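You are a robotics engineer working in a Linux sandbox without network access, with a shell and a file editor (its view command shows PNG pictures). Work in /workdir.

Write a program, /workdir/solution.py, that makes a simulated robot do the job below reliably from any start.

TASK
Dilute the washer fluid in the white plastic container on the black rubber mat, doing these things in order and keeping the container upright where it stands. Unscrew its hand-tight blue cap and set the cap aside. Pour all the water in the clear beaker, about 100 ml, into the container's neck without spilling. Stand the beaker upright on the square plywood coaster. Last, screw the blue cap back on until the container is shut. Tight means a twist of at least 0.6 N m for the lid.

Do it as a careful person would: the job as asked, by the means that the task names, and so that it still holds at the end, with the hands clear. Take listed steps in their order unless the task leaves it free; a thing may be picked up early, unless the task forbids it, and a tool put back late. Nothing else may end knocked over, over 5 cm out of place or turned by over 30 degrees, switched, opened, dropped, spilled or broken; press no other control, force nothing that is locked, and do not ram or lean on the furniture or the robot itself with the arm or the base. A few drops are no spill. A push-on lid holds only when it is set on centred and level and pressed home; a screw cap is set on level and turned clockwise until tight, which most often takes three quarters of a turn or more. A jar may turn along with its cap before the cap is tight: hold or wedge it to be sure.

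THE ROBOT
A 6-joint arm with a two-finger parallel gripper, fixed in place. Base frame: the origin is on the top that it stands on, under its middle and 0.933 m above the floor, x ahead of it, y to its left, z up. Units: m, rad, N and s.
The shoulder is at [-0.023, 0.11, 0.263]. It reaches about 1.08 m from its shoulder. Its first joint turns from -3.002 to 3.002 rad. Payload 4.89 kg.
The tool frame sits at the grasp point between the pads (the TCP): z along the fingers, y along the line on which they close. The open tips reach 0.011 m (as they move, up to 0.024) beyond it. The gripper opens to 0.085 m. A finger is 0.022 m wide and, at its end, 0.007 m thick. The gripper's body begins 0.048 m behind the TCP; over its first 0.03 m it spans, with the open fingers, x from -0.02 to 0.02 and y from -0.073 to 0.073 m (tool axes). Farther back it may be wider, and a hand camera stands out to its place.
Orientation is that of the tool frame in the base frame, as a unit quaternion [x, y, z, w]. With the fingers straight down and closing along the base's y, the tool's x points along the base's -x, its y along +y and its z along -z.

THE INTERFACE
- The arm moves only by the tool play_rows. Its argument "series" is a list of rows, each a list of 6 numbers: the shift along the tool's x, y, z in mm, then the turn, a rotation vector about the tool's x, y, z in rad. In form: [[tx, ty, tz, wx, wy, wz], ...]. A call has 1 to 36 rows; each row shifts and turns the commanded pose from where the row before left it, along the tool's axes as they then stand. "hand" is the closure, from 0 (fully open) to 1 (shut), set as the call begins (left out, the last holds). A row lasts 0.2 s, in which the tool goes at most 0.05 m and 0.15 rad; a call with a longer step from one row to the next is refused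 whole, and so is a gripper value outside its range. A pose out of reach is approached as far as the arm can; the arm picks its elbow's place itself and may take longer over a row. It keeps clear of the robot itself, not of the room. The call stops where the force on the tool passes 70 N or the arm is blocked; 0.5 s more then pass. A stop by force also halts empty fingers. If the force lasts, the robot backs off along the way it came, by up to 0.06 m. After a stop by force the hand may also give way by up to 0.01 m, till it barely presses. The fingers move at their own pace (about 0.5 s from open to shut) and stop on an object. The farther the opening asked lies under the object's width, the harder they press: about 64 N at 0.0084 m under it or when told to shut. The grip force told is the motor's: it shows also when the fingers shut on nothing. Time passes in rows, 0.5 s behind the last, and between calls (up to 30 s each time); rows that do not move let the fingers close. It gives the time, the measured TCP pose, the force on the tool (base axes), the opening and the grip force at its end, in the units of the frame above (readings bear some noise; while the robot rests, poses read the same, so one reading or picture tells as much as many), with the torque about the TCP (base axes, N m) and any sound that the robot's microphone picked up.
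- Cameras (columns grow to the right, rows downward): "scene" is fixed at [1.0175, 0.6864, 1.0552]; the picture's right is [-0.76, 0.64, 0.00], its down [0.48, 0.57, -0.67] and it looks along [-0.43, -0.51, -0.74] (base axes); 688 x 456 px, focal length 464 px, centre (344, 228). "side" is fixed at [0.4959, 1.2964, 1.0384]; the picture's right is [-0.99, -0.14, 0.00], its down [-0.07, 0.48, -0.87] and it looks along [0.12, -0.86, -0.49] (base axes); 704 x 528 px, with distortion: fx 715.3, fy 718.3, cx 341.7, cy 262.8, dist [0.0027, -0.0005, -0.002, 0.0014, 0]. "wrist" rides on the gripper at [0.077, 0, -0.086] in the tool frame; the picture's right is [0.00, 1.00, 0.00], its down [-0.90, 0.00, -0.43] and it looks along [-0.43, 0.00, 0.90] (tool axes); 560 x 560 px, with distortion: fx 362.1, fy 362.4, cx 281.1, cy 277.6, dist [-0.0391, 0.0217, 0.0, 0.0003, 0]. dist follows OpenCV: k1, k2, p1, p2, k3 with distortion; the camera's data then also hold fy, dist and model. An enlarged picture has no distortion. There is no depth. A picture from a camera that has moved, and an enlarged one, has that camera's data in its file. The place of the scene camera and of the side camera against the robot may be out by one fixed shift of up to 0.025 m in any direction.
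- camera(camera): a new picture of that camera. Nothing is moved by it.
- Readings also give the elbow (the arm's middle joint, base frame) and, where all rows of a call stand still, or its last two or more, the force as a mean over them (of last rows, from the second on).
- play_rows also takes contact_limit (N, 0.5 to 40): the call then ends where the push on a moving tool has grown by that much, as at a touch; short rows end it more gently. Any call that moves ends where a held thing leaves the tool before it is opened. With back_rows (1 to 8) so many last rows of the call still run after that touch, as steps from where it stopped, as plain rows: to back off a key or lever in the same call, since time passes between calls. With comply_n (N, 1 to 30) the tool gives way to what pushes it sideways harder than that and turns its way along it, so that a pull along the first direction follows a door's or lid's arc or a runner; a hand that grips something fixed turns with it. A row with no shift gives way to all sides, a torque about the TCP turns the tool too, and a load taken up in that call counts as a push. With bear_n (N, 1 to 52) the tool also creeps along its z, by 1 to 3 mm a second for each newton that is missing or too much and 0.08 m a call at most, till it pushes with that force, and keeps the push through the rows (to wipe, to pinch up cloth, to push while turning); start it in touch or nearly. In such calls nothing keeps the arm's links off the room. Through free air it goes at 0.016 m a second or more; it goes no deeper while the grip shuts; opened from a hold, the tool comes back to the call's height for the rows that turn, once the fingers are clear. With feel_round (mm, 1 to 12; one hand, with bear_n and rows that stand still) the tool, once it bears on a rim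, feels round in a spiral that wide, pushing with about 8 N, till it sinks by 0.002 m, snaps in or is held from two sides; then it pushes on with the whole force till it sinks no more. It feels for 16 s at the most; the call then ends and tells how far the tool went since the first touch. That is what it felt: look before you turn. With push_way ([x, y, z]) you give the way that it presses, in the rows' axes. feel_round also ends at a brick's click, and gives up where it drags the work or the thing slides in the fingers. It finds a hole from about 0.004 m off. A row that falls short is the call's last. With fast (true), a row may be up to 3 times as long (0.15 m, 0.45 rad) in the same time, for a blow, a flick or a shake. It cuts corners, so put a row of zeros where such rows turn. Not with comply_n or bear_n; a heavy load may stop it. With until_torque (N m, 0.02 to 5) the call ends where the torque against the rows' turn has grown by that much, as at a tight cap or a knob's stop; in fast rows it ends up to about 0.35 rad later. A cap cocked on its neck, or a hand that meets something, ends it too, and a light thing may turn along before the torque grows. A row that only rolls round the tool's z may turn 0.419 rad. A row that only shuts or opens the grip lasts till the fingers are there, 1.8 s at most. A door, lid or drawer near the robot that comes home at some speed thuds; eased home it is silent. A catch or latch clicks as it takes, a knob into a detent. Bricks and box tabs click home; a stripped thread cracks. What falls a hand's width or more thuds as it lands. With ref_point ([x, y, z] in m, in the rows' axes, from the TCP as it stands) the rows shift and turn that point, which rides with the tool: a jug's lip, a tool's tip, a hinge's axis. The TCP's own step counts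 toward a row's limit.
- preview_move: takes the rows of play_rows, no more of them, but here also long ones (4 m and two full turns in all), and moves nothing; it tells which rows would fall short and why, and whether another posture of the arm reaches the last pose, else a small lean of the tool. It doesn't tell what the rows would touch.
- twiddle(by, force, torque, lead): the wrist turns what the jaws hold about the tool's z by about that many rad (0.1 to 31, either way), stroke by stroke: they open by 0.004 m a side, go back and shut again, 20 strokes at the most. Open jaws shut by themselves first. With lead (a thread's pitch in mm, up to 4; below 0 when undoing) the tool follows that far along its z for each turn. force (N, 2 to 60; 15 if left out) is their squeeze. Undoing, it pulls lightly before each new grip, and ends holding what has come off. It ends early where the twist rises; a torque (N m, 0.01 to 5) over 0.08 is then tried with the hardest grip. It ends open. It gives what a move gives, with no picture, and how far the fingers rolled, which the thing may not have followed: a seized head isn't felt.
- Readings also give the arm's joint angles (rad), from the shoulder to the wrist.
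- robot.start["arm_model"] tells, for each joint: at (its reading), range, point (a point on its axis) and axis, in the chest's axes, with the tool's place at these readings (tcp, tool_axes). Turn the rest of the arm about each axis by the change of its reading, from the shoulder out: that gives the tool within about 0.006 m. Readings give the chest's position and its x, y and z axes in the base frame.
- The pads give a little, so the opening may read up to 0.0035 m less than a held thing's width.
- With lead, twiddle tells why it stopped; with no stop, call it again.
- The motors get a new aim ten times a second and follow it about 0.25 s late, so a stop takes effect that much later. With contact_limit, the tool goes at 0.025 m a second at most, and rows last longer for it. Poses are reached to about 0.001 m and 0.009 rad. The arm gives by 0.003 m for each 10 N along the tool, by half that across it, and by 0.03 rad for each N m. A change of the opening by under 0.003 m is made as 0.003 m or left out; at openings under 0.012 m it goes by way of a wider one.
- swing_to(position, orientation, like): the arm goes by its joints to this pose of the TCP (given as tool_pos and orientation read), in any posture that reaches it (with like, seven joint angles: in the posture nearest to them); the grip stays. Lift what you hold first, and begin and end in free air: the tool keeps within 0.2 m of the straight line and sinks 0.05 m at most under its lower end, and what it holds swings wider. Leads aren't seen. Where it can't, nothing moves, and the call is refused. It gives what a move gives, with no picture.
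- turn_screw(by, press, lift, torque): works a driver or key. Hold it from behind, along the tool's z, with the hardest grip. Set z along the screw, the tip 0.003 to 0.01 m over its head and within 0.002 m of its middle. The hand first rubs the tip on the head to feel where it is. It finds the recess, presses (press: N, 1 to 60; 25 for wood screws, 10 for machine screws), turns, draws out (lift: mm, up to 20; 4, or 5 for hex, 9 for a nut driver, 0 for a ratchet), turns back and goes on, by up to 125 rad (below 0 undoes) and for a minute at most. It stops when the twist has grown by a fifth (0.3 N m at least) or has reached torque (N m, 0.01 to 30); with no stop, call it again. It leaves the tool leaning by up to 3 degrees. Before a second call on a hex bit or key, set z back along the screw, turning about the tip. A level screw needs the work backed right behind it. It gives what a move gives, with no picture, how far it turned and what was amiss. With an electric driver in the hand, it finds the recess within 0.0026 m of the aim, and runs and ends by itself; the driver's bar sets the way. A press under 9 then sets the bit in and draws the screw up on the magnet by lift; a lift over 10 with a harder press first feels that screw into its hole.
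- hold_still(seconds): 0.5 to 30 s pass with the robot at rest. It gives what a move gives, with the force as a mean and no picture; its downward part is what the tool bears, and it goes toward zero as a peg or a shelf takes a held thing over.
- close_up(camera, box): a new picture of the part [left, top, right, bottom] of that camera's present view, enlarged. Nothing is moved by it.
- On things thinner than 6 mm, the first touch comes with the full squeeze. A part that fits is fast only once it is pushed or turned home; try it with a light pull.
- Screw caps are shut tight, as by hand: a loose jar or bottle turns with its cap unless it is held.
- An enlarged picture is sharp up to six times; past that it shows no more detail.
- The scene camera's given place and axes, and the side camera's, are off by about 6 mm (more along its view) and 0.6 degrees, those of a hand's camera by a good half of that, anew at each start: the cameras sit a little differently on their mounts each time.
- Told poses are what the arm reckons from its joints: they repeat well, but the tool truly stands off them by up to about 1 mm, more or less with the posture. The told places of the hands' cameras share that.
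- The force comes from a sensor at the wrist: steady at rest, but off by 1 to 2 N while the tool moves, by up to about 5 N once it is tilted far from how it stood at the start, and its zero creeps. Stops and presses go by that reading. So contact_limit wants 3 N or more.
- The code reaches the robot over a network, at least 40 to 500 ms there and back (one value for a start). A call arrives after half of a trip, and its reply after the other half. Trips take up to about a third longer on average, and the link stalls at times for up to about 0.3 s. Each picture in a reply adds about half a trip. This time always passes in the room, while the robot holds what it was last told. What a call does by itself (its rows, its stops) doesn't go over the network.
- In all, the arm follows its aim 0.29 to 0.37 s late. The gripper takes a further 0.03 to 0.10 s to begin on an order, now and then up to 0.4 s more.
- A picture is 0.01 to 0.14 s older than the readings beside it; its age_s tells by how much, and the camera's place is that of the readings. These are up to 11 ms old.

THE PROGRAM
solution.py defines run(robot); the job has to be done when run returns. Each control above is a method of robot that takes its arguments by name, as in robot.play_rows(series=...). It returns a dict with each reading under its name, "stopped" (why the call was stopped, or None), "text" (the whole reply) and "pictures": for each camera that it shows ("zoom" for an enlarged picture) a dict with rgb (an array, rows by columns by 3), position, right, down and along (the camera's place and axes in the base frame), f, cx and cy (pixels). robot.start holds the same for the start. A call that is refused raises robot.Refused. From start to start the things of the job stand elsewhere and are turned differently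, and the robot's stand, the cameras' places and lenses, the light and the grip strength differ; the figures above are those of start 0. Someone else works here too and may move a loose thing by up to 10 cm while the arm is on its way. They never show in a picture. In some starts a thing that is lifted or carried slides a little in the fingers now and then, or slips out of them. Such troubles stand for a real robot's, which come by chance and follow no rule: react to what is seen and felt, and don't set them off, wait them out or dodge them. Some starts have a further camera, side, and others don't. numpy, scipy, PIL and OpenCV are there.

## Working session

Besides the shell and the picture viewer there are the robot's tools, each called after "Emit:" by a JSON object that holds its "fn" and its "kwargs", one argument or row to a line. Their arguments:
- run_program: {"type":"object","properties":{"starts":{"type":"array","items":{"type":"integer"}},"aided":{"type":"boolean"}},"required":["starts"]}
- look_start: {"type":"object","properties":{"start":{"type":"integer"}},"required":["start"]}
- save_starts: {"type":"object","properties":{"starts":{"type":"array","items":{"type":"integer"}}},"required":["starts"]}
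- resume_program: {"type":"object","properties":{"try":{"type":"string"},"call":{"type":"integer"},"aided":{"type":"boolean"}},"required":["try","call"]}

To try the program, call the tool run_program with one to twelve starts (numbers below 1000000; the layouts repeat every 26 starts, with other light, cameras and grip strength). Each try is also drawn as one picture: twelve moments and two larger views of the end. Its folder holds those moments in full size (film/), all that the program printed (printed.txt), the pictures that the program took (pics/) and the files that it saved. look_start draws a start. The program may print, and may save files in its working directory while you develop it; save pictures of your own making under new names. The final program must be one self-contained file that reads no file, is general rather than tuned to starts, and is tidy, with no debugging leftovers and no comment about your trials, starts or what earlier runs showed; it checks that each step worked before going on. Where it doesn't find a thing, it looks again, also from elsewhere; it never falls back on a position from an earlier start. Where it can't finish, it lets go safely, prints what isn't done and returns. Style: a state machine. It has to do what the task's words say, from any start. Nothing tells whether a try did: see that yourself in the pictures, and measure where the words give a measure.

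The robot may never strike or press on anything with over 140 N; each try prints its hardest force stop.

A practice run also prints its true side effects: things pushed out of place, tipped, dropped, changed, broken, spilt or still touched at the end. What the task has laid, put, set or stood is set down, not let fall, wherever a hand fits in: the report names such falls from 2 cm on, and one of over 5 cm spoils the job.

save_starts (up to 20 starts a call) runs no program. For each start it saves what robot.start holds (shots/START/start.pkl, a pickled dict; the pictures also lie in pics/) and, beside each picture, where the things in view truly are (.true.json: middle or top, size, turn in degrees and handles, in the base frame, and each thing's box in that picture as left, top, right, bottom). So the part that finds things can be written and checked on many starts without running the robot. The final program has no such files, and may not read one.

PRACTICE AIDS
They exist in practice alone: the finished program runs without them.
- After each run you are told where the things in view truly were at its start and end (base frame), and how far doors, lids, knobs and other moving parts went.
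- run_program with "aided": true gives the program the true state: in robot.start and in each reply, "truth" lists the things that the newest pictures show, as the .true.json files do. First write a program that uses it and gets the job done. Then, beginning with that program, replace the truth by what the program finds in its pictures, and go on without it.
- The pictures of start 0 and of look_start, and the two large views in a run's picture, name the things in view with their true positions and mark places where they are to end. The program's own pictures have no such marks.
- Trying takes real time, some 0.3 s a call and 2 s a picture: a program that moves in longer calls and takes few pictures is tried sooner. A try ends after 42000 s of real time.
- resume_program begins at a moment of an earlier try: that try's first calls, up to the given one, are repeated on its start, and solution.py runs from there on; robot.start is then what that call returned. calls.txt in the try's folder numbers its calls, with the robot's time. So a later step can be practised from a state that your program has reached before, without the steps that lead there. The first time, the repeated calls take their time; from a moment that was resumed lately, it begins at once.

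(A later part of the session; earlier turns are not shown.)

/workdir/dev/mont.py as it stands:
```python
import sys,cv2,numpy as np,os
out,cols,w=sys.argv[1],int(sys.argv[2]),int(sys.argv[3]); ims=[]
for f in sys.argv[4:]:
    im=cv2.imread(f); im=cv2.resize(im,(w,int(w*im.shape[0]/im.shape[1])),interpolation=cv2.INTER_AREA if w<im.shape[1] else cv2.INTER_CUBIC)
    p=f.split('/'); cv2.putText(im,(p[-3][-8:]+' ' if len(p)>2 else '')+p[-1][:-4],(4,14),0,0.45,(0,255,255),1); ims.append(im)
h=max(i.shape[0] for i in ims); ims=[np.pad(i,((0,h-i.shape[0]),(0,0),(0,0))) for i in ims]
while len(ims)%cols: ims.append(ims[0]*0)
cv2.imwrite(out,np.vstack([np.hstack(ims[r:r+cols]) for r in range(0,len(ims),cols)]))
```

Emit:
{"fn": "run_program", "kwargs": {
  "starts": [0,1,2,3,10,13],
  "aided": true
}}

```text
start 0: the program ran to its end; ended at 313 s after 163 calls; force stops 0; side effects: water beaker is still touched; picture: runs/020_start0/film.png
truly, at the start (base frame, m): washer fluid container middle [0.59, 0.055, 0.158], turned -138.0 degrees; water beaker middle [0.883, 0.225, 0.064], turned 8.0 degrees; blank coaster middle [0.988, 0.153, 0.02], turned 128.0 degrees
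truly, at the end (base frame, m): washer fluid container middle [0.59, 0.055, 0.158], turned -138.0 degrees; water beaker middle [0.984, 0.142, 0.072], turned 132.0 degrees; blank coaster middle [0.989, 0.154, 0.02], turned 127.0 degrees; rubber work mat middle [0.774, -0.039, 0.008], turned 135.0 degrees
7, -1.5, 0.4] M [0.08, -0.16, -0.04] w 0.0691 g 54.7 
  #142 play_rows{'contact_limit': 8} t=282 [0.9874, 0.1526, 0.1268] F [-2.5, -1.9, 3.3] M [0.1, -0.16, -0.07] w 0.0691 g 54.8 stopped in row 5: the force on the tool changed by as much as was asked; the commanded pose now lies on the row's line, as far along as the tool got
STAND_BEAKER: the arm did not arrive (stopped in row 5: the force on the tool changed by as much as was asked; the commanded pose now lies on the row's line, as far along as the tool got)
RECOVER
  #143 hold_still{'seconds': 1.0} t=284 [0.9874, 0.1526, 0.1268] F [-2.3, -1.9, 2.9] M [0.1, -0.17, -0.07] w 0.0691 g 55.0 mean force: [-2.33, -1.77, 2.83]
STAND_BEAKER
  #144 play_rows t=287 [1.0213, 0.069, 0.2385] F [-1.9, -1.3, -0.2] M [0.08, -0.15, -0.02] w 0.0691 g 54.7 
    beaker in hand off [-0.0137 -0.0016 -0.0361] 2
  #149 play_rows t=293 [0.9867, 0.153, 0.1398] F [-2.0, -1.5, 0.2] M [0.09, -0.2, -0.05] w 0.0691 g 54.9 
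  #152 play_rows{'contact_limit': 8} t=297 [0.9873, 0.1528, 0.1269] F [-2.2, -2.1, 2.2] M [0.15, -0.18, -0.05] w 0.0691 g 54.7 stopped in row 5: the force on the tool changed by as much as was asked; the commanded pose now lies on the row's line, as far along as the tool got
STAND_BEAKER: the arm did not arrive (stopped in row 5: the force on the tool changed by as much as was asked; the commanded pose now lies on the row's line, as far along as the tool got)
RECOVER
  #153 hold_still{'seconds': 1.0} t=298 [0.9873, 0.1528, 0.1269] F [-2.0, -2.1, 2.0] M [0.15, -0.18, -0.05] w 0.0691 g 55.1 mean force: [-1.94, -2.13, 2.13]
STAND_BEAKER
  #154 play_rows t=301 [1.0217, 0.0681, 0.238] F [-1.6, -1.6, 0.1] M [0.12, -0.1, 0.0] w 0.0691 g 55.2 
    beaker in hand off [-0.0134 -0.0022 -0.0354] 2
  #159 play_rows t=307 [0.9873, 0.153, 0.1396] F [-1.6, -1.2, 0.3] M [0.06, -0.14, -0.05] w 0.0691 g 55.0 
  #162 play_rows{'contact_limit': 8} t=311 [0.9875, 0.1526, 0.1265] F [-2.6, -2.4, 2.1] M [0.03, -0.16, -0.08] w 0.0691 g 54.4 stopped in row 5: the force on the tool changed by as much as was asked; the commanded pose now lies on the row's line, as far along as the tool got
STAND_BEAKER: the arm did not arrive (stopped in row 5: the force on the tool changed by as much as was asked; the commanded pose now lies on the row's line, as far along as the tool got)
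RECOVER
  #163 hold_still{'seconds': 1.0} t=313 [0.9875, 0.1527, 0.1265] F [-2.3, -1.8, 1.7] M [0.06, -0.16, -0.08] w 0.0691 g 54.7 mean force: [-2.31, -1.93, 1.73]
give up

start 1: the program ran to its end; ended at 297 s after 143 calls; force stops 0; side effects: none; picture: runs/020_start1/film.png
truly, at the start (base frame, m): washer fluid container middle [0.222, -0.423, 0.158], turned -60.0 degrees; water beaker middle [0.85, -0.444, 0.064], turned 82.0 degrees; blank coaster middle [0.668, -0.769, 0.02], turned -143.0 degrees; lid middle [0.222, -0.423, 0.292], turned -60.0 degrees
truly, at the end (base frame, m): washer fluid container middle [0.222, -0.423, 0.158], turned -61.0 degrees; water beaker middle [0.666, -0.768, 0.072], turned -70.0 degrees; blank coaster middle [0.668, -0.769, 0.02], turned -143.0 degrees; lid middle [0.222, -0.423, 0.292], turned 93.0 degrees
4229, 0.3585] F [0.7, 0.2, -1.0] M [-0.02, 0.09, -0.01] w 0.0668 g 0.0 
TIGHTEN
  #123 play_rows t=248 [0.222, -0.4229, 0.3584] F [0.2, 0.0, -0.8] M [0.02, 0.01, -0.01] w 0.0668 g 0.0 
  #126 play_rows{'contact_limit': 6} t=253 [0.2221, -0.4232, 0.3092] F [0.4, 0.3, -0.1] M [-0.04, 0.06, 0.01] w 0.0668 g 0.1 
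  #127 play_rows{'hand': 1.0} t=255 [0.222, -0.4233, 0.3097] F [0.7, 0.4, 2.5] M [-0.04, 0.11, -0.04] w 0.0472 g 60.6 mean force: [0.43, 0.4, 1.48]
  #128 play_rows{'bear_n': 8, 'until_torque': 0.95} t=259 [0.2219, -0.4233, 0.3092] F [0.1, 1.9, 10.1] M [0.08, 0.03, 0.06] w 0.0472 g 60.8 
  #129 play_rows{'bear_n': 8, 'until_torque': 0.95} t=262 [0.2217, -0.4233, 0.3087] F [0.4, 1.3, 8.0] M [0.03, 0.08, 0.05] w 0.0472 g 60.3 
  #130 play_rows{'bear_n': 8, 'until_torque': 0.95} t=266 [0.2218, -0.4229, 0.3082] F [0.1, 1.2, 7.1] M [0.06, 0.07, 0.06] w 0.0472 g 59.9 
  #131 play_rows{'bear_n': 8, 'until_torque': 0.95} t=270 [0.222, -0.4229, 0.3078] F [-0.4, 1.6, 7.4] M [0.07, -0.05, 0.06] w 0.0472 g 60.3 
  #132 hold_still{'seconds': 1.0} t=272 [0.222, -0.4229, 0.3077] F [-0.5, 1.4, 7.3] M [0.09, -0.07, 0.0] w 0.0472 g 60.3 mean force: [-0.54, 1.43, 7.43]
  #133 play_rows{'hand': 0.224} t=273 [0.222, -0.4228, 0.3077] F [0.2, -0.2, 0.0] M [0.05, 0.03, 0.01] w 0.0668 g 0.1 mean force: [-0.09, -0.05, 0.11]
  #134 play_rows t=279 [0.2223, -0.4233, 0.3043] F [0.0, 0.1, -0.7] M [-0.01, -0.01, 0.0] w 0.0668 g 0.1 
  #135 play_rows{'hand': 1.0} t=281 [0.2221, -0.4234, 0.3047] F [-0.2, 0.5, 1.9] M [0.0, 0.01, 0.01] w 0.0476 g 60.2 mean force: [-0.13, 0.17, 1.03]
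  #136 play_rows{'bear_n': 8, 'until_torque': 0.95} t=284 [0.222, -0.4234, 0.3042] F [-0.3, 1.5, 7.5] M [0.05, 0.02, 0.06] w 0.0476 g 60.3 
  #137 play_rows{'bear_n': 8, 'until_torque': 0.95} t=288 [0.2218, -0.4231, 0.3037] F [-0.4, 1.4, 7.7] M [0.04, 0.06, 0.69] w 0.0476 g 59.9 
  #138 play_rows{'bear_n': 8, 'until_torque': 0.95} t=291 [0.2219, -0.4229, 0.3036] F [1.0, 0.2, 0.8] M [0.02, 0.06, 0.0] w 0.0476 g 60.5 stopped in row 7: the torque grew by the amount asked; the commanded pose is now the measured one
  #139 hold_still{'seconds': 1.0} t=292 [0.2219, -0.4229, 0.3036] F [1.7, 0.8, 0.2] M [0.01, 0.11, -0.08] w 0.0476 g 61.0 mean force: [1.48, 0.75, 0.24]
  #140 play_rows{'hand': 0.224} t=293 [0.2219, -0.4229, 0.3035] F [0.7, 0.4, 0.0] M [-0.05, 0.1, 0.0] w 0.066 g 0.0 mean force: [0.81, 0.36, 0.0]
  #141 play_rows t=296 [0.2221, -0.4227, 0.3535] F [0.2, -0.2, -0.9] M [0.03, 0.03, 0.0] w 0.066 g 0.1

start 2: the program ran to its end; ended at 299 s after 142 calls; force stops 0; side effects: none; picture: runs/020_start2/film.png
truly, at the start (base frame, m): washer fluid container middle [0.345, -0.472, 0.158], turned -120.0 degrees; water beaker middle [0.764, -0.48, 0.064], turned -117.0 degrees; blank coaster middle [0.593, -0.761, 0.02], turned -102.0 degrees; lid middle [0.345, -0.472, 0.292], turned -120.0 degrees
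truly, at the end (base frame, m): washer fluid container middle [0.344, -0.472, 0.158], turned -122.0 degrees; water beaker middle [0.594, -0.761, 0.072], turned -48.0 degrees; blank coaster middle [0.593, -0.761, 0.02], turned -102.0 degrees; lid middle [0.344, -0.472, 0.292], turned -51.0 degrees; rubber work mat middle [0.52, -0.575, 0.008], turned 90.0 degrees
] F [0.3, 0.1, 0.2] M [0.0, 0.04, -0.02] w 0.0664 g 0.1 
TIGHTEN
  #122 play_rows t=249 [0.3446, -0.4717, 0.3593] F [0.3, -0.3, 0.3] M [0.05, 0.04, -0.01] w 0.0664 g 0.0 
  #125 play_rows{'contact_limit': 6} t=254 [0.3446, -0.4719, 0.3087] F [-0.2, 0.1, 0.2] M [0.01, -0.03, -0.01] w 0.0664 g 0.2 
  #126 play_rows{'hand': 1.0} t=256 [0.345, -0.4717, 0.3091] F [0.1, 0.3, 0.2] M [-0.03, 0.0, -0.01] w 0.0468 g 73.4 mean force: [0.37, 0.29, 0.5]
  #127 play_rows{'bear_n': 8, 'until_torque': 0.95} t=260 [0.3453, -0.4717, 0.3086] F [2.9, 2.0, 7.1] M [0.08, 0.02, 0.05] w 0.0468 g 72.9 
  #128 play_rows{'bear_n': 8, 'until_torque': 0.95} t=264 [0.3457, -0.4719, 0.3081] F [3.4, 1.6, 7.1] M [0.11, 0.07, 0.05] w 0.0468 g 73.1 
  #129 play_rows{'bear_n': 8, 'until_torque': 0.95} t=267 [0.3457, -0.472, 0.3077] F [3.5, 2.4, 9.6] M [0.06, 0.1, 0.08] w 0.0468 g 73.8 
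  #130 play_rows{'bear_n': 8, 'until_torque': 0.95} t=271 [0.3454, -0.4723, 0.3072] F [4.3, -1.5, 8.8] M [0.13, 0.12, 0.05] w 0.0468 g 73.5 
  #131 hold_still{'seconds': 1.0} t=273 [0.3454, -0.4723, 0.3072] F [4.3, -1.6, 9.4] M [0.15, 0.14, 0.04] w 0.0468 g 73.6 mean force: [4.18, -1.52, 9.11]
  #132 play_rows{'hand': 0.224} t=274 [0.3455, -0.4723, 0.3072] F [0.3, -0.1, 0.1] M [0.03, 0.07, -0.01] w 0.0664 g 0.1 mean force: [0.39, -0.05, 0.39]
  #133 play_rows t=280 [0.3447, -0.4716, 0.3037] F [0.5, -0.3, 0.3] M [0.06, 0.09, 0.0] w 0.0664 g 0.0 
  #134 play_rows{'hand': 1.0} t=282 [0.3448, -0.4715, 0.3041] F [3.8, 0.7, 2.8] M [0.05, 0.12, -0.02] w 0.0476 g 73.8 mean force: [2.81, 0.53, 2.19]
  #135 play_rows{'bear_n': 8, 'until_torque': 0.95} t=286 [0.3452, -0.4713, 0.3039] F [4.3, 1.8, 7.4] M [0.06, 0.15, 0.05] w 0.0476 g 74.3 
  #136 play_rows{'bear_n': 8, 'until_torque': 0.95} t=290 [0.3456, -0.4716, 0.3034] F [3.9, 1.9, 9.2] M [0.11, 0.35, 0.71] w 0.0476 g 74.1 
  #137 play_rows{'bear_n': 8, 'until_torque': 0.95} t=292 [0.3453, -0.472, 0.3032] F [-0.7, -0.6, 0.4] M [-0.07, 0.06, -0.44] w 0.0476 g 73.5 stopped in row 7: the torque grew by the amount asked; the commanded pose is now the measured one
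  #138 hold_still{'seconds': 1.0} t=294 [0.3453, -0.472, 0.3032] F [-2.4, -0.8, 0.5] M [-0.09, 0.05, -0.5] w 0.0476 g 73.8 mean force: [-2.12, -0.94, 0.33]
  #139 play_rows{'hand': 0.224} t=295 [0.3457, -0.4716, 0.3031] F [0.2, 0.1, -0.2] M [-0.01, 0.04, -0.01] w 0.066 g 0.0 mean force: [-0.31, -0.06, -0.01]
  #140 play_rows t=298 [0.3455, -0.4715, 0.3529] F [-0.3, -0.3, 0.0] M [0.05, -0.03, -0.01] w 0.066 g 0.2

start 3: the program ran to its end; ended at 287 s after 143 calls; force stops 0; side effects: none; picture: runs/020_start3/film.png
truly, at the start (base frame, m): washer fluid container middle [0.331, -0.734, 0.158], turned 54.0 degrees; water beaker middle [0.521, -0.576, 0.064], turned -154.0 degrees; blank coaster middle [0.597, -0.699, 0.02], turned -9.0 degrees
truly, at the end (base frame, m): washer fluid container middle [0.331, -0.734, 0.158], turned 54.0 degrees; water beaker middle [0.596, -0.699, 0.072], turned -114.0 degrees; blank coaster middle [0.597, -0.699, 0.02], turned -9.0 degrees; lid middle [0.331, -0.734, 0.292], turned 34.0 degrees; rubber work mat middle [0.52, -0.775, 0.008], turned 90.0 degrees
truly, parts that move: tool chest wide drawer slides from 0 (shut) to 330 (open) mm: 0 at the start, 0 to 0 on the way, 0 at the end
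.3309, -0.7342, 0.3576] F [0.6, 0.4, -0.5] M [-0.06, 0.08, -0.01] w 0.066 g 0.1 
TIGHTEN
  #123 play_rows t=240 [0.3308, -0.7341, 0.3578] F [0.4, 0.3, -0.2] M [-0.04, 0.05, 0.0] w 0.066 g 0.1 
  #126 play_rows{'contact_limit': 6} t=244 [0.3309, -0.7341, 0.3089] F [0.6, 0.3, 0.2] M [-0.04, 0.07, 0.01] w 0.066 g 0.0 
  #127 play_rows{'hand': 1.0} t=246 [0.3313, -0.7341, 0.3092] F [1.2, 0.5, 2.5] M [-0.04, 0.11, 0.01] w 0.0476 g 76.5 mean force: [1.29, 0.55, 1.65]
  #128 play_rows{'bear_n': 8, 'until_torque': 0.95} t=249 [0.3313, -0.734, 0.3087] F [0.8, 0.8, 8.2] M [0.09, 0.09, 0.04] w 0.0476 g 76.8 
  #129 play_rows{'bear_n': 8, 'until_torque': 0.95} t=253 [0.3312, -0.7341, 0.3079] F [1.0, 1.2, 8.2] M [0.07, 0.1, 0.05] w 0.0476 g 76.5 
  #130 play_rows{'bear_n': 8, 'until_torque': 0.95} t=257 [0.3312, -0.7341, 0.3074] F [0.2, 1.4, 8.4] M [0.04, 0.0, 0.06] w 0.0476 g 76.8 
  #131 play_rows{'bear_n': 8, 'until_torque': 0.95} t=260 [0.3309, -0.734, 0.3069] F [0.6, 1.6, 8.2] M [0.03, 0.07, 0.06] w 0.0476 g 76.1 
  #132 hold_still{'seconds': 1.0} t=262 [0.3309, -0.734, 0.3069] F [0.7, 1.3, 8.0] M [0.05, 0.08, 0.06] w 0.0476 g 76.2 mean force: [0.54, 1.38, 8.11]
  #133 play_rows{'hand': 0.224} t=264 [0.3308, -0.734, 0.3069] F [0.4, 0.1, -0.1] M [-0.01, 0.03, 0.01] w 0.066 g 0.1 mean force: [0.51, 0.3, 0.02]
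  #134 play_rows t=269 [0.3309, -0.7341, 0.3032] F [0.8, 0.6, -0.4] M [-0.08, 0.08, -0.01] w 0.066 g 0.0 
  #135 play_rows{'hand': 1.0} t=271 [0.3311, -0.7342, 0.3036] F [0.5, 1.5, 0.0] M [-0.25, -0.03, 0.0] w 0.0468 g 76.9 mean force: [0.63, 1.1, -0.07]
  #136 play_rows{'bear_n': 8, 'until_torque': 0.95} t=275 [0.331, -0.7341, 0.3031] F [0.3, 1.6, 7.1] M [0.06, 0.05, 0.04] w 0.0468 g 76.4 
  #137 play_rows{'bear_n': 8, 'until_torque': 0.95} t=278 [0.3312, -0.7341, 0.3026] F [0.2, 1.1, 7.1] M [0.03, 0.09, 0.7] w 0.0468 g 76.7 
  #138 play_rows{'bear_n': 8, 'until_torque': 0.95} t=281 [0.3312, -0.734, 0.3024] F [0.5, 0.3, 0.6] M [-0.03, 0.08, 0.38] w 0.0468 g 76.9 stopped in row 7: the torque grew by the amount asked; the commanded pose is now the measured one
  #139 hold_still{'seconds': 1.0} t=282 [0.3312, -0.734, 0.3024] F [0.7, 0.3, -0.2] M [-0.03, 0.11, 0.32] w 0.0468 g 75.7 mean force: [0.6, 0.42, 0.02]
  #140 play_rows{'hand': 0.224} t=284 [0.3312, -0.734, 0.3024] F [1.1, 0.7, -0.2] M [-0.09, 0.14, 0.0] w 0.0664 g 0.1 mean force: [0.77, 0.41, -0.18]
  #141 play_rows t=286 [0.3314, -0.7339, 0.3518] F [0.4, 0.4, -0.2] M [-0.05, 0.03, -0.01] w 0.0664 g 0.1

start 10: the program ran to its end; ended at 309 s after 145 calls; force stops 0; side effects: none; picture: runs/020_start10/film.png
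truly, at the start (base frame, m): washer fluid container middle [0.853, 0.286, 0.158], turned -127.0 degrees; water beaker middle [0.764, 0.01, 0.064], turned -108.0 degrees; blank coaster middle [0.354, 0.198, 0.02], turned -89.0 degrees
truly, at the end (base frame, m): washer fluid container middle [0.852, 0.288, 0.158], turned -130.0 degrees; water beaker middle [0.353, 0.196, 0.072], turned -3.0 degrees; blank coaster middle [0.354, 0.198, 0.02], turned -89.0 degrees; lid middle [0.852, 0.288, 0.292], turned -28.0 degrees; rubber work mat middle [0.78, 0.125, 0.008], turned -90.0 degrees
, 0.0, -0.1] M [0.01, -0.06, -0.01] w 0.0659 g 0.1 
TIGHTEN
  #125 play_rows t=262 [0.8534, 0.2865, 0.3595] F [-1.3, -0.3, 0.6] M [0.04, -0.17, -0.02] w 0.0659 g 0.1 
  #128 play_rows{'contact_limit': 6} t=266 [0.8534, 0.2869, 0.3088] F [-0.8, 0.5, 0.6] M [-0.06, -0.11, -0.02] w 0.0659 g 0.1 
  #129 play_rows{'hand': 1.0} t=268 [0.8533, 0.286, 0.3093] F [-4.2, -3.7, 0.3] M [0.13, -0.16, 0.04] w 0.0476 g 60.9 mean force: [-2.91, -2.52, 0.92]
  #130 play_rows{'bear_n': 8, 'until_torque': 0.95} t=272 [0.8532, 0.2857, 0.3088] F [-3.5, -3.1, 7.6] M [0.04, 0.03, 0.05] w 0.0476 g 61.9 
  #131 play_rows{'bear_n': 8, 'until_torque': 0.95} t=275 [0.8531, 0.2854, 0.308] F [-3.9, -2.7, 8.0] M [0.01, -0.01, 0.05] w 0.0476 g 61.8 
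  #132 play_rows{'bear_n': 8, 'until_torque': 0.95} t=279 [0.8527, 0.2855, 0.3075] F [-0.2, -2.5, 5.9] M [0.11, 0.35, 0.05] w 0.0476 g 61.8 
  #133 play_rows{'bear_n': 8, 'until_torque': 0.95} t=282 [0.8525, 0.2859, 0.3074] F [-2.0, -3.2, 8.2] M [0.28, 0.26, 0.05] w 0.0476 g 61.4 
  #134 hold_still{'seconds': 1.0} t=284 [0.8525, 0.2859, 0.3074] F [-2.5, -3.2, 7.8] M [0.27, 0.19, 0.05] w 0.0476 g 61.5 mean force: [-2.3, -3.28, 7.99]
  #135 play_rows{'hand': 0.224} t=286 [0.8525, 0.2858, 0.3073] F [-0.3, -0.8, 0.0] M [0.12, -0.04, 0.0] w 0.0663 g 0.1 mean force: [-0.24, -0.7, 0.48]
  #136 play_rows t=291 [0.8541, 0.287, 0.3036] F [-0.9, -0.3, 0.3] M [0.05, -0.11, -0.01] w 0.0659 g 0.1 
  #137 play_rows{'hand': 1.0} t=293 [0.8541, 0.286, 0.3042] F [-2.1, -3.9, 1.3] M [0.11, -0.18, 0.03] w 0.0468 g 61.6 mean force: [-1.85, -3.22, 1.34]
  #138 play_rows{'bear_n': 8, 'until_torque': 0.95} t=297 [0.8535, 0.2852, 0.3039] F [0.6, -2.9, 7.8] M [-0.16, 0.21, 0.05] w 0.0468 g 61.0 
  #139 play_rows{'bear_n': 8, 'until_torque': 0.95} t=300 [0.8531, 0.2847, 0.3032] F [-1.3, -5.0, 8.3] M [0.02, 0.42, 0.65] w 0.0468 g 61.6 
  #140 play_rows{'bear_n': 8, 'until_torque': 0.95} t=303 [0.8519, 0.2865, 0.3032] F [0.3, 0.8, 0.5] M [0.07, 0.06, -0.28] w 0.0472 g 61.2 stopped in row 8: the torque grew by the amount asked; the commanded pose is now the measured one
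  #141 hold_still{'seconds': 1.0} t=305 [0.8519, 0.2865, 0.3032] F [1.9, 1.4, 0.7] M [0.11, 0.16, -0.26] w 0.0472 g 61.6 mean force: [1.72, 1.16, 0.37]
  #142 play_rows{'hand': 0.224} t=306 [0.8525, 0.2858, 0.303] F [-0.7, -0.5, -0.2] M [0.06, -0.07, -0.01] w 0.0655 g 0.0 mean force: [0.11, 0.08, -0.04]
  #143 play_rows t=308 [0.8522, 0.286, 0.353] F [-1.0, -0.1, 1.1] M [0.01, -0.12, -0.02] w 0.0655 g 0.0

start 13: the program ran to its end; ended at 366 s after 163 calls; force stops 0; side effects: bulk cleaner was pushed out of place; picture: runs/020_start13/film.png
truly, at the start (base frame, m): washer fluid container middle [0.792, 0.326, 0.158], turned -177.0 degrees; water beaker middle [0.418, -0.031, 0.064], turned -84.0 degrees; blank coaster middle [0.369, 0.26, 0.02], turned 110.0 degrees
truly, at the end (base frame, m): washer fluid container middle [0.799, 0.329, 0.158], turned -17.0 degrees; water beaker middle [0.367, 0.262, 0.072], turned -162.0 degrees; blank coaster middle [0.369, 0.26, 0.02], turned 110.0 degrees; lid middle [0.799, 0.329, 0.292], turned 50.0 degrees; rubber work mat middle [0.78, 0.175, 0.008], turned -90.0 degrees
.1 
  #146 play_rows{'contact_limit': 6} t=321 [0.7945, 0.3259, 0.3087] F [-0.1, 0.6, 0.7] M [-0.07, -0.03, -0.01] w 0.066 g 0.0 
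  #147 play_rows{'hand': 1.0} t=323 [0.7945, 0.3262, 0.3091] F [0.2, 0.7, 1.1] M [-0.08, 0.01, -0.01] w 0.0472 g 75.3 mean force: [0.2, 0.7, 1.2]
  #148 play_rows{'bear_n': 8, 'until_torque': 0.95} t=327 [0.7942, 0.3256, 0.3086] F [-4.3, -1.6, 8.4] M [-0.07, 0.12, 0.04] w 0.0472 g 74.8 
  #149 play_rows{'bear_n': 8, 'until_torque': 0.95} t=330 [0.7933, 0.3252, 0.3083] F [-2.8, -0.2, 6.8] M [-0.25, 0.34, 0.0] w 0.0472 g 75.4 
  #150 play_rows{'bear_n': 8, 'until_torque': 0.95} t=334 [0.7928, 0.3254, 0.3076] F [-6.4, -3.0, 7.0] M [-0.17, 0.3, 0.03] w 0.0472 g 75.5 
  #151 play_rows{'bear_n': 8, 'until_torque': 0.95} t=338 [0.7924, 0.3261, 0.3074] F [-7.9, -0.9, 7.1] M [-0.18, 0.24, 0.04] w 0.0472 g 75.4 
  #152 hold_still{'seconds': 1.0} t=339 [0.7925, 0.3261, 0.3074] F [-7.9, -1.1, 7.2] M [-0.15, 0.22, 0.03] w 0.0472 g 75.3 mean force: [-7.76, -1.02, 7.24]
  #153 play_rows{'hand': 0.224} t=341 [0.7924, 0.3262, 0.3074] F [0.1, 0.5, 0.7] M [-0.06, 0.01, -0.02] w 0.066 g 0.0 mean force: [0.01, 0.31, 0.85]
  #154 play_rows t=347 [0.7962, 0.326, 0.3042] F [0.0, 0.3, 0.2] M [-0.06, 0.01, -0.03] w 0.066 g 0.1 
  #155 play_rows{'hand': 1.0} t=349 [0.7962, 0.326, 0.3044] F [0.0, 0.2, 0.5] M [-0.05, -0.01, -0.04] w 0.0476 g 75.1 mean force: [0.05, 0.29, 0.63]
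  #156 play_rows{'bear_n': 8, 'until_torque': 0.95} t=352 [0.7952, 0.3243, 0.304] F [-4.6, -4.2, 7.4] M [-0.2, -0.02, 0.03] w 0.0476 g 75.1 
  #157 play_rows{'bear_n': 8, 'until_torque': 0.95} t=356 [0.7938, 0.3244, 0.3037] F [-10.1, -4.7, 7.7] M [-0.11, 0.23, 0.56] w 0.0476 g 75.0 
    MOVED washer fluid container [0.794, 0.327, 0.158] -> [0.799, 0.329, 0.158] -5.0 -17.0
    MOVED lid [0.794, 0.327, 0.292] -> [0.799, 0.329, 0.292] 79.0 50.0
  #158 play_rows{'bear_n': 8, 'until_torque': 0.95} t=360 [0.7967, 0.3263, 0.3034] F [2.3, -1.1, 1.0] M [-0.12, -0.11, -1.16] w 0.0476 g 75.8 stopped in row 12: the torque grew by the amount asked; the commanded pose is now the measured one
  #159 hold_still{'seconds': 1.0} t=361 [0.7968, 0.3263, 0.3032] F [3.4, -1.5, 0.7] M [-0.02, -0.03, -1.0] w 0.0476 g 76.0 mean force: [2.97, -1.36, 0.72]
  #160 play_rows{'hand': 0.224} t=363 [0.7968, 0.3263, 0.3032] F [-0.5, 0.2, 0.3] M [-0.02, -0.08, -0.02] w 0.0664 g 0.1 mean force: [-0.07, 0.36, 0.44]
  #161 play_rows t=365 [0.7956, 0.3273, 0.3528] F [0.0, 0.3, -0.2] M [-0.06, 0.02, -0.03] w 0.0664 g 0.1
```

```bash
cd /workdir/runs; ls -dl --time-style=full-iso 02*; for d in 02*; do echo == $d; grep -v '^  #' $d/printed.txt | cut -c1-200; done
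```

```text
drwxr-xr-x 4 agent agent 4096 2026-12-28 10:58:07.047262326 +0000 020_start0
drwxr-xr-x 4 agent agent 4096 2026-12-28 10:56:23.615258761 +0000 020_start1
drwxr-xr-x 4 agent agent 4096 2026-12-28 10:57:20.311260715 +0000 020_start10
drwxr-xr-x 4 agent agent 4096 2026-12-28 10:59:02.055264222 +0000 020_start13
drwxr-xr-x 4 agent agent 4096 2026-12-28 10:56:24.339258786 +0000 020_start2
drwxr-xr-x 4 agent agent 4096 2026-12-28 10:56:35.799259181 +0000 020_start3
== 020_start0
SURVEY
CALIBRATE
FIND_THINGS
UNSCREW
    cap in hand [-0.0001  0.0001  0.015 ] 0
SET_CAP_ASIDE
    cap in hand [-0.0005  0.0004  0.015 ] 0
above 0.0006000000000000033
TAKE_BEAKER
hold pitch 60.00000000000001 spout 67.70954262162495
    beaker in hand off [-0.0088 -0.0018 -0.0352] 0
POUR
    beaker in hand off [-0.009  -0.0017 -0.0356] 0
pour side 67.70954262162495 fall 0.024
    beaker in hand off [-0.0083 -0.0015 -0.0356] 47
weight [ 1.03  0.75 -1.41]
STAND_BEAKER
    beaker in hand off [-0.0126 -0.0025 -0.0353] 5
STAND_BEAKER: the arm did not arrive (stopped in row 4: the force on the tool changed by as much as was asked; the commanded pose now lies on the row's line, as far along as the tool got)
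RECOVER
STAND_BEAKER
    beaker in hand off [-0.013  -0.0021 -0.0351] 5
STAND_BEAKER: the arm did not arrive (stopped in row 5: the force on the tool changed by as much as was asked; the commanded pose now lies on the row's line, as far along as the tool got)
RECOVER
STAND_BEAKER
    beaker in hand off [-0.0125 -0.0017 -0.0349] 5
STAND_BEAKER: the arm did not arrive (stopped in row 4: the force on the tool changed by as much as was asked; the commanded pose now lies on the row's line, as far along as the tool got)
RECOVER
STAND_BEAKER
    beaker in hand off [-0.0131 -0.0019 -0.0353] 5
STAND_BEAKER: the arm did not arrive (stopped in row 4: the force on the tool changed by as much as was asked; the commanded pose now lies on the row's line, as far along as the tool got)
RECOVER
STAND_BEAKER
    beaker in hand off [-0.0128 -0.0017 -0.0353] 5
STAND_BEAKER: the arm did not arrive (stopped in row 5: the force on the tool changed by as much as was asked; the commanded pose now lies on the row's line, as far along as the tool got)
RECOVER
STAND_BEAKER
    beaker in hand off [-0.0142 -0.0024 -0.036 ] 2
STAND_BEAKER: the arm did not arrive (stopped in row 5: the force on the tool changed by as much as was asked; the commanded pose now lies on the row's line, as far along as the tool got)
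RECOVER
STAND_BEAKER
    beaker in hand off [-0.0137 -0.0016 -0.0361] 2
STAND_BEAKER: the arm did not arrive (stopped in row 5: the force on the tool changed by as much as was asked; the commanded pose now lies on the row's line, as far along as the tool got)
RECOVER
STAND_BEAKER
    beaker in hand off [-0.0134 -0.0022 -0.0354] 2
STAND_BEAKER: the arm did not arrive (stopped in row 5: the force on the tool changed by as much as was asked; the commanded pose now lies on the row's line, as far along as the tool got)
RECOVER
give up
== 020_start1
SURVEY
CALIBRATE
FIND_THINGS
UNSCREW
    cap in hand [0.0009 0.     0.014 ] 2
SET_CAP_ASIDE
    cap in hand [0.001  0.0003 0.0141] 1
above 0.0004000000000000045
TAKE_BEAKER
hold pitch 40.000000000000014 spout 28.843285607817002
    beaker in hand off [-0.0005 -0.0004 -0.001 ] 0
POUR
    beaker in hand off [-0.0005 -0.0009 -0.0003] 0
pour side 28.843285607817002 fall 0.01
    beaker in hand off [-0.001  -0.0009 -0.0005] 48
weight [-0.47 -0.1  -0.02]
STAND_BEAKER
    beaker in hand off [-0.001  -0.001  -0.0007] 0
above 0.0021678336388615688
FETCH_CAP
    cap in hand [-0.0006 -0.0003  0.014 ] 0
SET_CAP_ON
    cap in hand [-0.0002 -0.0003  0.0142] 0
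above seat -0.0008000000000000229
TIGHTEN
== 020_start10
SURVEY
CALIBRATE
FIND_THINGS
UNSCREW
    cap in hand [0.0012 0.0001 0.0144] 1
SET_CAP_ASIDE
    cap in hand [0.0028 0.0007 0.0149] 1
above 0.0013000000000000025
TAKE_BEAKER
hold pitch 40.000000000000014 spout -168.80566879415264
    beaker in hand off [ 0.0004 -0.0003 -0.0007] 1
POUR
    beaker in hand off [-0.0004 -0.      0.0003] 0
pour side 45.0 fall 0.011647058823529413
    beaker in hand off [-0.0002 -0.0001 -0.0005] 46
weight [0.33 0.27 0.37]
STAND_BEAKER
    beaker in hand off [-0.0019  0.0008 -0.0027] 3
above 0.008067833638861571
FETCH_CAP
    cap in hand [ 0.0006 -0.0004  0.0133] 0
SET_CAP_ON
    cap in hand [0.0008 0.0004 0.0131] 0
above seat 0.01429999999999998
above seat -0.0011999999999999789
TIGHTEN
== 020_start13
SURVEY
CALIBRATE
FIND_THINGS
UNSCREW
    cap in hand [ 0.0019 -0.      0.0157] 1
SET_CAP_ASIDE
    cap in hand [ 0.0014 -0.0001  0.0148] 1
above 0.001700000000000007
TAKE_BEAKER
hold pitch 49.999999999999986 spout 48.44764626474387
    beaker in hand off [ 0.0006 -0.0011 -0.0005] 0
POUR
    beaker in hand off [ 0.0022 -0.0017 -0.0013] 2
pour side 48.44764626474387 fall 0.010117647058823528
    beaker in hand off [ 0.0014 -0.0019 -0.0016] 46
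weight [0.38 0.1  0.2 ]
STAND_BEAKER
    beaker in hand off [ 0.0016 -0.0012 -0.0015] 2
above 0.0031767075993908156
FETCH_CAP
    MOVED lid [0.707, 0.001, 0.027] -> [0.695, 0.016, 0.027] -31.0 -20.0
FETCH_CAP: the arm did not arrive (stopped in row 9: the held thing left the tool; the commanded pose is now the measured one)
RECOVER
FETCH_CAP
    cap in hand [ 0.0012 -0.0006  0.0144] 0
SET_CAP_ON
    cap in hand [ 0.0007 -0.0006  0.009 ] 0
above seat -0.005500000000000005
TIGHTEN
    MOVED washer fluid container [0.794, 0.327, 0.158] -> [0.799, 0.329, 0.158] -5.0 -17.0
    MOVED lid [0.794, 0.327, 0.292] -> [0.799, 0.329, 0.292] 79.0 50.0
== 020_start2
SURVEY
CALIBRATE
FIND_THINGS
UNSCREW
    cap in hand [-0.     -0.0002  0.0152] 0
SET_CAP_ASIDE
    cap in hand [-0.0004 -0.0003  0.0146] 0
above 0.0007000000000000062
TAKE_BEAKER
hold pitch 70.00000000000001 spout -0.20933458821325837
    beaker in hand off [ 0.0009 -0.0005 -0.0002] 0
POUR
    beaker in hand off [ 0.0005 -0.0001  0.0004] 0
pour side -0.20933458821325837 fall 0.010117647058823528
    beaker in hand off [ 0.0001  0.0002 -0.0001] 47
weight [0.04 0.62 0.04]
STAND_BEAKER
    beaker in hand off [ 0.0006 -0.0001 -0.0002] 0
above 0.000329963699741212
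FETCH_CAP
    cap in hand [ 0.0009 -0.0003  0.0138] 0
SET_CAP_ON
    cap in hand [ 0.0006 -0.0001  0.014 ] 0
above seat -0.00040000000000001146
TIGHTEN
== 020_start3
SURVEY
CALIBRATE
FIND_THINGS
UNSCREW
    cap in hand [-0.0005  0.      0.0138] 1
SET_CAP_ASIDE
    cap in hand [-0.     -0.0003  0.011 ] 1
above -0.0023999999999999924
TAKE_BEAKER
hold pitch 60.00000000000001 spout 2.3292738739746044
    beaker in hand off [ 0.0008 -0.0006 -0.0012] 0
POUR
    beaker in hand off [ 0.0006 -0.0002 -0.0004] 1
pour side 2.3292738739746044 fall 0.010117647058823528
    beaker in hand off [ 0.0007 -0.0005 -0.0009] 48
weight [ 0.17 -0.4   0.14]
STAND_BEAKER
    beaker in hand off [-0.0006  0.0001 -0.0006] 1
above 0.0009561885940760906
FETCH_CAP
    cap in hand [-0.0005 -0.0003  0.0138] 0
SET_CAP_ON
    cap in hand [-0.      0.0002  0.0134] 0
above seat -0.0011999999999999789
TIGHTEN
```

```bash
cd /workdir/runs; sed -n '/^UNSCREW/,/^SET_CAP_ASIDE/p' 020_start13/printed.txt | cut -c1-230; sed -n '/^FETCH_CAP/,/^TIGHTEN/p' 020_start13/printed.txt | cut -c1-230; sed -n '/^TAKE_BEAKER/,/^POUR/p' 020_start0/printed.txt | cut -c1-230;  sed -n '/^SET_CAP_ON/,/^TIGHTEN/p' 020_start10/printed.txt | cut -c1-330; python3 - <<'E'
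import pickle
for s in (13,10,2,1,3):
    print(s,[(x['n'],x['truth']['washer fluid container']['yaw'],x['truth'].get('lid',{}).get('yaw')) for x in pickle.load(open(f'/workdir/runs/020_start{s}/shots.pkl','rb')) if 'washer fluid container' in x['seen'] and x['n']>30])
E
```

```text
UNSCREW
  #36 play_rows t=82 [0.7923, 0.3267, 0.3555] F [0.1, -0.2, -0.1] M [0.03, 0.0, -0.03] w 0.0852 g 0.0 
  #39 play_rows{'contact_limit': 6} t=86 [0.7922, 0.3268, 0.306] F [0.2, 0.5, 0.7] M [-0.06, 0.02, -0.02] w 0.0852 g 0.1 
  #40 play_rows{'hand': 1.0} t=88 [0.7923, 0.3261, 0.3069] F [-0.3, 0.2, 3.4] M [-0.09, -0.02, 0.07] w 0.0472 g 74.6 mean force: [-0.14, 0.1, 2.27]
  #41 play_rows t=96 [0.7911, 0.3258, 0.3087] F [-5.1, 0.6, 0.9] M [0.2, 0.07, -0.08] w 0.0472 g 74.0 
  #42 play_rows{'contact_limit': 5} t=98 [0.7911, 0.3257, 0.3087] F [-0.9, 0.7, -0.2] M [-0.01, -0.03, -0.05] w 0.0472 g 74.0 stopped in row 6: the force on the tool changed by as much as was asked; the commanded pose now lies on 
  #43 play_rows t=99 [0.7912, 0.3259, 0.3087] F [-8.4, -1.9, 1.1] M [0.41, 0.16, -0.04] w 0.0472 g 74.2 
  #44 play_rows{'hand': 0.224} t=101 [0.7911, 0.3257, 0.3087] F [0.1, 0.7, 0.6] M [-0.09, 0.01, -0.03] w 0.066 g 0.0 mean force: [-0.22, 0.48, 0.36]
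  #45 play_rows t=107 [0.7931, 0.3266, 0.3078] F [-0.2, 0.3, 0.3] M [-0.03, -0.04, -0.02] w 0.066 g 0.0 
  #46 play_rows{'hand': 1.0} t=108 [0.7932, 0.3261, 0.3083] F [-0.5, -0.1, 0.3] M [0.09, -0.04, 0.01] w 0.0472 g 75.0 mean force: [-0.22, -0.31, 0.53]
  #47 play_rows t=116 [0.7908, 0.3265, 0.3103] F [-7.6, -0.3, -0.5] M [-0.02, 0.21, -0.04] w 0.0472 g 75.5 
  #48 play_rows{'contact_limit': 5} t=119 [0.7917, 0.3261, 0.3137] F [-3.6, -0.1, 1.0] M [-0.04, 0.07, -0.04] w 0.0472 g 75.0 stopped in row 9: the force on the tool changed by as much as was asked; the commanded pose now lies on 
  #49 play_rows t=120 [0.7909, 0.3258, 0.3094] F [-8.8, -0.1, 0.7] M [-0.09, 0.24, -0.03] w 0.0472 g 74.9 
  #50 play_rows{'hand': 0.224} t=122 [0.7907, 0.3258, 0.3093] F [0.2, 0.3, 0.4] M [-0.03, 0.03, -0.02] w 0.0668 g 0.0 mean force: [-0.19, 0.33, 0.42]
  #51 play_rows t=128 [0.7931, 0.3263, 0.3093] F [0.1, 0.2, 0.3] M [0.0, 0.01, -0.03] w 0.0668 g 0.1 
  #52 play_rows{'hand': 1.0} t=130 [0.7932, 0.3258, 0.3098] F [-3.6, -2.1, 1.1] M [-0.01, 0.0, -0.02] w 0.0472 g 74.7 mean force: [-2.57, -1.66, 1.2]
  #53 play_rows t=138 [0.7932, 0.3264, 0.3144] F [-1.7, -0.6, -0.4] M [-0.03, 0.05, -0.06] w 0.0472 g 75.0 
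  #54 play_rows{'contact_limit': 5} t=141 [0.7933, 0.3263, 0.3204] F [-0.2, 0.5, 0.0] M [-0.08, -0.02, -0.04] w 0.0472 g 75.7 
  #55 play_rows t=144 [0.793, 0.3261, 0.3707] F [-0.3, 0.4, -0.3] M [-0.03, -0.04, -0.02] w 0.0472 g 75.3 
    cap in hand [ 0.0019 -0.      0.0157] 1
SET_CAP_ASIDE
FETCH_CAP
  #110 play_rows t=254 [0.6375, 0.0829, 0.2202] F [0.2, 1.2, -0.5] M [-0.19, 0.04, -0.06] w 0.0852 g 0.1 
  #113 play_rows t=257 [0.7066, 0.0006, 0.0908] F [0.1, 1.0, 0.2] M [-0.15, 0.01, -0.02] w 0.0852 g 0.1 
  #116 play_rows{'contact_limit': 6} t=262 [0.7061, 0.001, 0.0405] F [0.2, 0.5, 0.5] M [-0.09, 0.03, 0.01] w 0.0852 g 0.0 
  #117 play_rows{'hand': 1.0} t=264 [0.7061, 0.001, 0.0408] F [0.4, 0.5, 0.5] M [-0.06, 0.06, -0.03] w 0.0472 g 75.6 mean force: [0.23, 0.35, 0.99]
    MOVED lid [0.707, 0.001, 0.027] -> [0.695, 0.016, 0.027] -31.0 -20.0
  #118 play_rows t=266 [0.7061, 0.0009, 0.0908] F [0.3, 0.7, 0.0] M [-0.08, 0.06, -0.02] w 0.0 g 29.1 stopped in row 9: the held thing left the tool; the commanded pose is now the measured one
FETCH_CAP: the arm did not arrive (stopped in row 9: the held thing left the tool; the commanded pose is now the measured one)
RECOVER
  #119 hold_still{'seconds': 1.0} t=268 [0.7061, 0.0009, 0.0906] F [0.0, 0.7, 0.0] M [-0.09, 0.02, -0.02] w 0.0 g 55.2 mean force: [0.16, 0.62, 0.0]
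  #120 play_rows{'contact_limit': 10} t=272 [0.706, 0.0007, 0.1656] F [0.4, 0.1, 0.0] M [0.0, 0.04, -0.02] w 0.0 g 55.1 
  #121 play_rows{'hand': 0.0} t=273 [0.706, 0.0007, 0.1656] F [0.4, 0.2, -0.1] M [-0.02, 0.04, -0.02] w 0.0852 g 0.1 mean force: [0.3, 0.11, -0.1]
FETCH_CAP
  #122 play_rows t=276 [0.7185, -0.017, 0.1989] F [-0.1, 0.0, 0.5] M [0.0, 0.0, -0.04] w 0.0852 g 0.0 
  #125 play_rows t=280 [0.6952, 0.0159, 0.0914] F [0.6, 0.4, 0.7] M [-0.03, 0.08, -0.02] w 0.0852 g 0.0 
  #128 play_rows{'contact_limit': 6} t=284 [0.6958, 0.0162, 0.0411] F [0.3, 0.4, 0.9] M [-0.04, 0.03, 0.0] w 0.0852 g 0.1 
  #129 play_rows{'hand': 1.0} t=286 [0.6958, 0.0163, 0.0412] F [0.1, 0.2, 0.7] M [-0.03, 0.01, -0.03] w 0.0476 g 75.5 mean force: [0.17, 0.27, 0.88]
  #130 play_rows t=289 [0.6954, 0.0163, 0.0905] F [-0.1, 0.1, -0.5] M [0.01, 0.0, -0.02] w 0.0476 g 75.5 
    cap in hand [ 0.0012 -0.0006  0.0144] 0
SET_CAP_ON
  #133 play_rows t=294 [0.8043, 0.3229, 0.4301] F [0.3, -0.6, 0.6] M [0.01, 0.09, 0.02] w 0.0472 g 73.7 
  #136 play_rows t=299 [0.794, 0.326, 0.359] F [0.5, 0.6, 0.6] M [-0.08, 0.07, -0.01] w 0.0472 g 74.1 
    cap in hand [ 0.0007 -0.0006  0.009 ] 0
  #139 play_rows{'contact_limit': 6} t=302 [0.7942, 0.3259, 0.3332] F [0.4, 0.1, 0.8] M [-0.03, 0.03, -0.01] w 0.0472 g 74.2 
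  #140 play_rows{'contact_limit': 4} t=307 [0.7941, 0.327, 0.3035] F [0.1, 3.7, 0.9] M [-0.21, 0.15, -0.03] w 0.0472 g 73.2 stopped in row 19: the force on the tool changed by as much as was asked; the commanded pose now lies on t
above seat -0.005500000000000005
  #141 play_rows{'hand': 0.224} t=308 [0.7942, 0.3257, 0.3033] F [0.1, 0.4, 0.7] M [-0.08, 0.02, -0.03] w 0.066 g 0.1 mean force: [0.07, 1.02, 0.66]
  #142 play_rows t=311 [0.7944, 0.3261, 0.3532] F [-0.1, 0.8, -0.3] M [-0.12, -0.01, -0.05] w 0.066 g 0.0 
TIGHTEN
TAKE_BEAKER
  #59 play_rows t=140 [0.8492, 0.0653, 0.2139] F [-2.0, -1.7, 3.4] M [-0.06, -0.11, -0.1] w 0.0853 g 0.1 
hold pitch 60.00000000000001 spout 67.70954262162495
  #62 play_rows t=147 [0.8644, 0.2579, 0.1459] F [-1.2, -0.6, 0.9] M [0.1, -0.08, 0.14] w 0.0853 g 0.0 
  #65 play_rows{'contact_limit': 5} t=153 [0.8834, 0.226, 0.0817] F [-1.3, -0.2, 0.4] M [0.01, -0.09, 0.13] w 0.0853 g 0.0 
  #68 play_rows{'hand': 1.0} t=157 [0.8828, 0.2266, 0.0823] F [-1.8, -1.3, 3.2] M [0.12, -0.08, 0.15] w 0.0705 g 63.5 mean force: [-2.16, -0.5, 2.87]
  #69 play_rows t=160 [0.8831, 0.2257, 0.1305] F [-0.7, -0.3, -1.9] M [0.02, -0.03, 0.08] w 0.0705 g 63.4 
    beaker in hand off [-0.0088 -0.0018 -0.0352] 0
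POUR
SET_CAP_ON
  #114 play_rows t=238 [0.84, 0.2801, 0.4639] F [-0.7, 2.9, 1.6] M [-0.33, 0.02, -0.3] w 0.0472 g 61.1 
  #117 play_rows t=243 [0.8529, 0.2864, 0.3579] F [-0.7, -0.1, 0.4] M [0.02, -0.09, 0.0] w 0.0472 g 61.5 
    cap in hand [0.0008 0.0004 0.0131] 0
  #120 play_rows{'contact_limit': 6} t=247 [0.8529, 0.286, 0.3327] F [-0.5, 0.1, 0.8] M [-0.01, -0.05, -0.02] w 0.0472 g 60.8 
  #121 play_rows{'contact_limit': 4} t=249 [0.8528, 0.2861, 0.3233] F [-0.8, -0.3, 0.9] M [0.05, -0.1, -0.01] w 0.0472 g 61.6 stopped in row 9: the force on the tool changed by as much as was asked; the commanded pose now lies on the row's line, as far along as the tool got
above seat 0.01429999999999998
  #122 play_rows{'bear_n': 10, 'feel_round': 5} t=253 [0.8536, 0.2867, 0.3078] F [-0.5, 0.3, 1.7] M [-0.01, -0.07, -0.02] w 0.0472 g 61.4 mean force: [-1.01, 0.29, 5.96] | the tool went since the first touch: [0.001, 0.0005, -0.0155] | stopped in row 3: it sank and bears again, or is held from two sides; the commanded pose is no
above seat -0.0011999999999999789
  #123 play_rows{'hand': 0.224} t=254 [0.8536, 0.2867, 0.3077] F [-1.1, 0.3, 1.4] M [-0.05, -0.15, -0.02] w 0.0659 g 0.1 mean force: [-0.56, 0.02, 1.23]
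  #124 play_rows t=256 [0.8536, 0.2863, 0.3574] F [-0.5, 0.0, -0.1] M [0.01, -0.06, -0.01] w 0.0659 g 0.1 
TIGHTEN
13 [(32, -177.0, -177.0), (35, -177.0, -177.0), (38, -177.0, -177.0), (57, -5.0, -6.0), (60, -5.0, -31.0), (66, -5.0, -31.0), (69, -5.0, -31.0), (73, -5.0, -31.0), (76, -5.0, -31.0), (80, -5.0, -31.0), (83, -5.0, -31.0), (85, -5.0, -31.0), (90, -5.0, -31.0), (95, -5.0, -31.0), (97, -5.0, -31.0), (100, -5.0, -31.0), (106, -5.0, -31.0), (109, -5.0, -31.0), (112, -5.0, -31.0), (115, -5.0, -31.0), (124, -5.0, -20.0), (127, -5.0, -20.0), (132, -5.0, -20.0), (135, -5.0, -63.0), (138, -5.0, -26.0), (145, -5.0, -25.0), (163, -17.0, 50.0)]
10 [(32, -127.0, -127.0), (35, -127.0, -127.0), (38, -127.0, -127.0), (51, -127.0, -133.0), (54, -127.0, -175.0), (60, -127.0, -175.0), (63, -127.0, -175.0), (66, -127.0, -175.0), (69, -127.0, -175.0), (73, -127.0, -175.0), (76, -127.0, -175.0), (78, -127.0, -175.0), (83, -127.0, -175.0), (88, -127.0, -175.0), (90, -127.0, -175.0), (93, -127.0, -175.0), (99, -127.0, -175.0), (102, -127.0, -175.0), (105, -127.0, -175.0), (108, -127.0, -175.0), (113, -127.0, -175.0), (116, -127.0, 163.0), (119, -127.0, -115.0), (127, -127.0, -115.0), (145, -130.0, -28.0)]
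2 [(33, -120.0, -120.0), (36, -120.0, -120.0), (49, -120.0, -125.0), (52, -120.0, -109.0), (58, -120.0, -109.0), (61, -120.0, -109.0), (64, -120.0, -109.0), (67, -120.0, -109.0), (71, -120.0, -109.0), (74, -120.0, -109.0), (76, -120.0, -109.0), (81, -120.0, -109.0), (86, -120.0, -109.0), (88, -120.0, -109.0), (91, -120.0, -109.0), (97, -120.0, -109.0), (100, -120.0, -109.0), (103, -120.0, -109.0), (106, -120.0, -109.0), (111, -120.0, -109.0), (114, -120.0, -156.0), (117, -120.0, -139.0), (124, -120.0, -139.0), (142, -122.0, -51.0)]
1 [(33, -60.0, -60.0), (36, -60.0, -60.0), (49, -60.0, -64.0), (52, -60.0, -26.0), (58, -60.0, -26.0), (61, -60.0, -26.0), (65, -60.0, -26.0), (68, -60.0, -26.0), (72, -60.0, -26.0), (75, -60.0, -26.0), (77, -60.0, -26.0), (82, -60.0, -26.0), (87, -60.0, -26.0), (89, -60.0, -26.0), (92, -60.0, -26.0), (98, -60.0, -26.0), (101, -60.0, -26.0), (104, -60.0, -26.0), (107, -60.0, -26.0), (112, -60.0, -26.0), (115, -60.0, 21.0), (118, -60.0, 4.0), (125, -60.0, 4.0), (143, -61.0, 93.0)]
3 [(31, 54.0, 54.0), (34, 54.0, 54.0), (37, 54.0, 54.0), (50, 54.0, 53.0), (53, 54.0, 38.0), (59, 54.0, 38.0), (62, 54.0, 38.0), (65, 54.0, 38.0), (68, 54.0, 38.0), (72, 54.0, 38.0), (75, 54.0, 38.0), (77, 54.0, 38.0), (82, 54.0, 38.0), (87, 54.0, 38.0), (89, 54.0, 38.0), (92, 54.0, 38.0), (98, 54.0, 38.0), (101, 54.0, 38.0), (104, 54.0, 38.0), (107, 54.0, 38.0), (112, 54.0, 37.0), (115, 54.0, -59.0), (118, 54.0, -56.0), (125, 54.0, -56.0), (143, 54.0, 34.0)]
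```

```bash
cd /workdir/dev; python3 mont.py ../work/a.png 5 380 $(ls ../runs/020_start0/pics/*wrist.png | sed -n 18,27p) $(ls ../runs/020_start13/pics/*wrist.png | tail -n 20)
```

```text
(no output)
```

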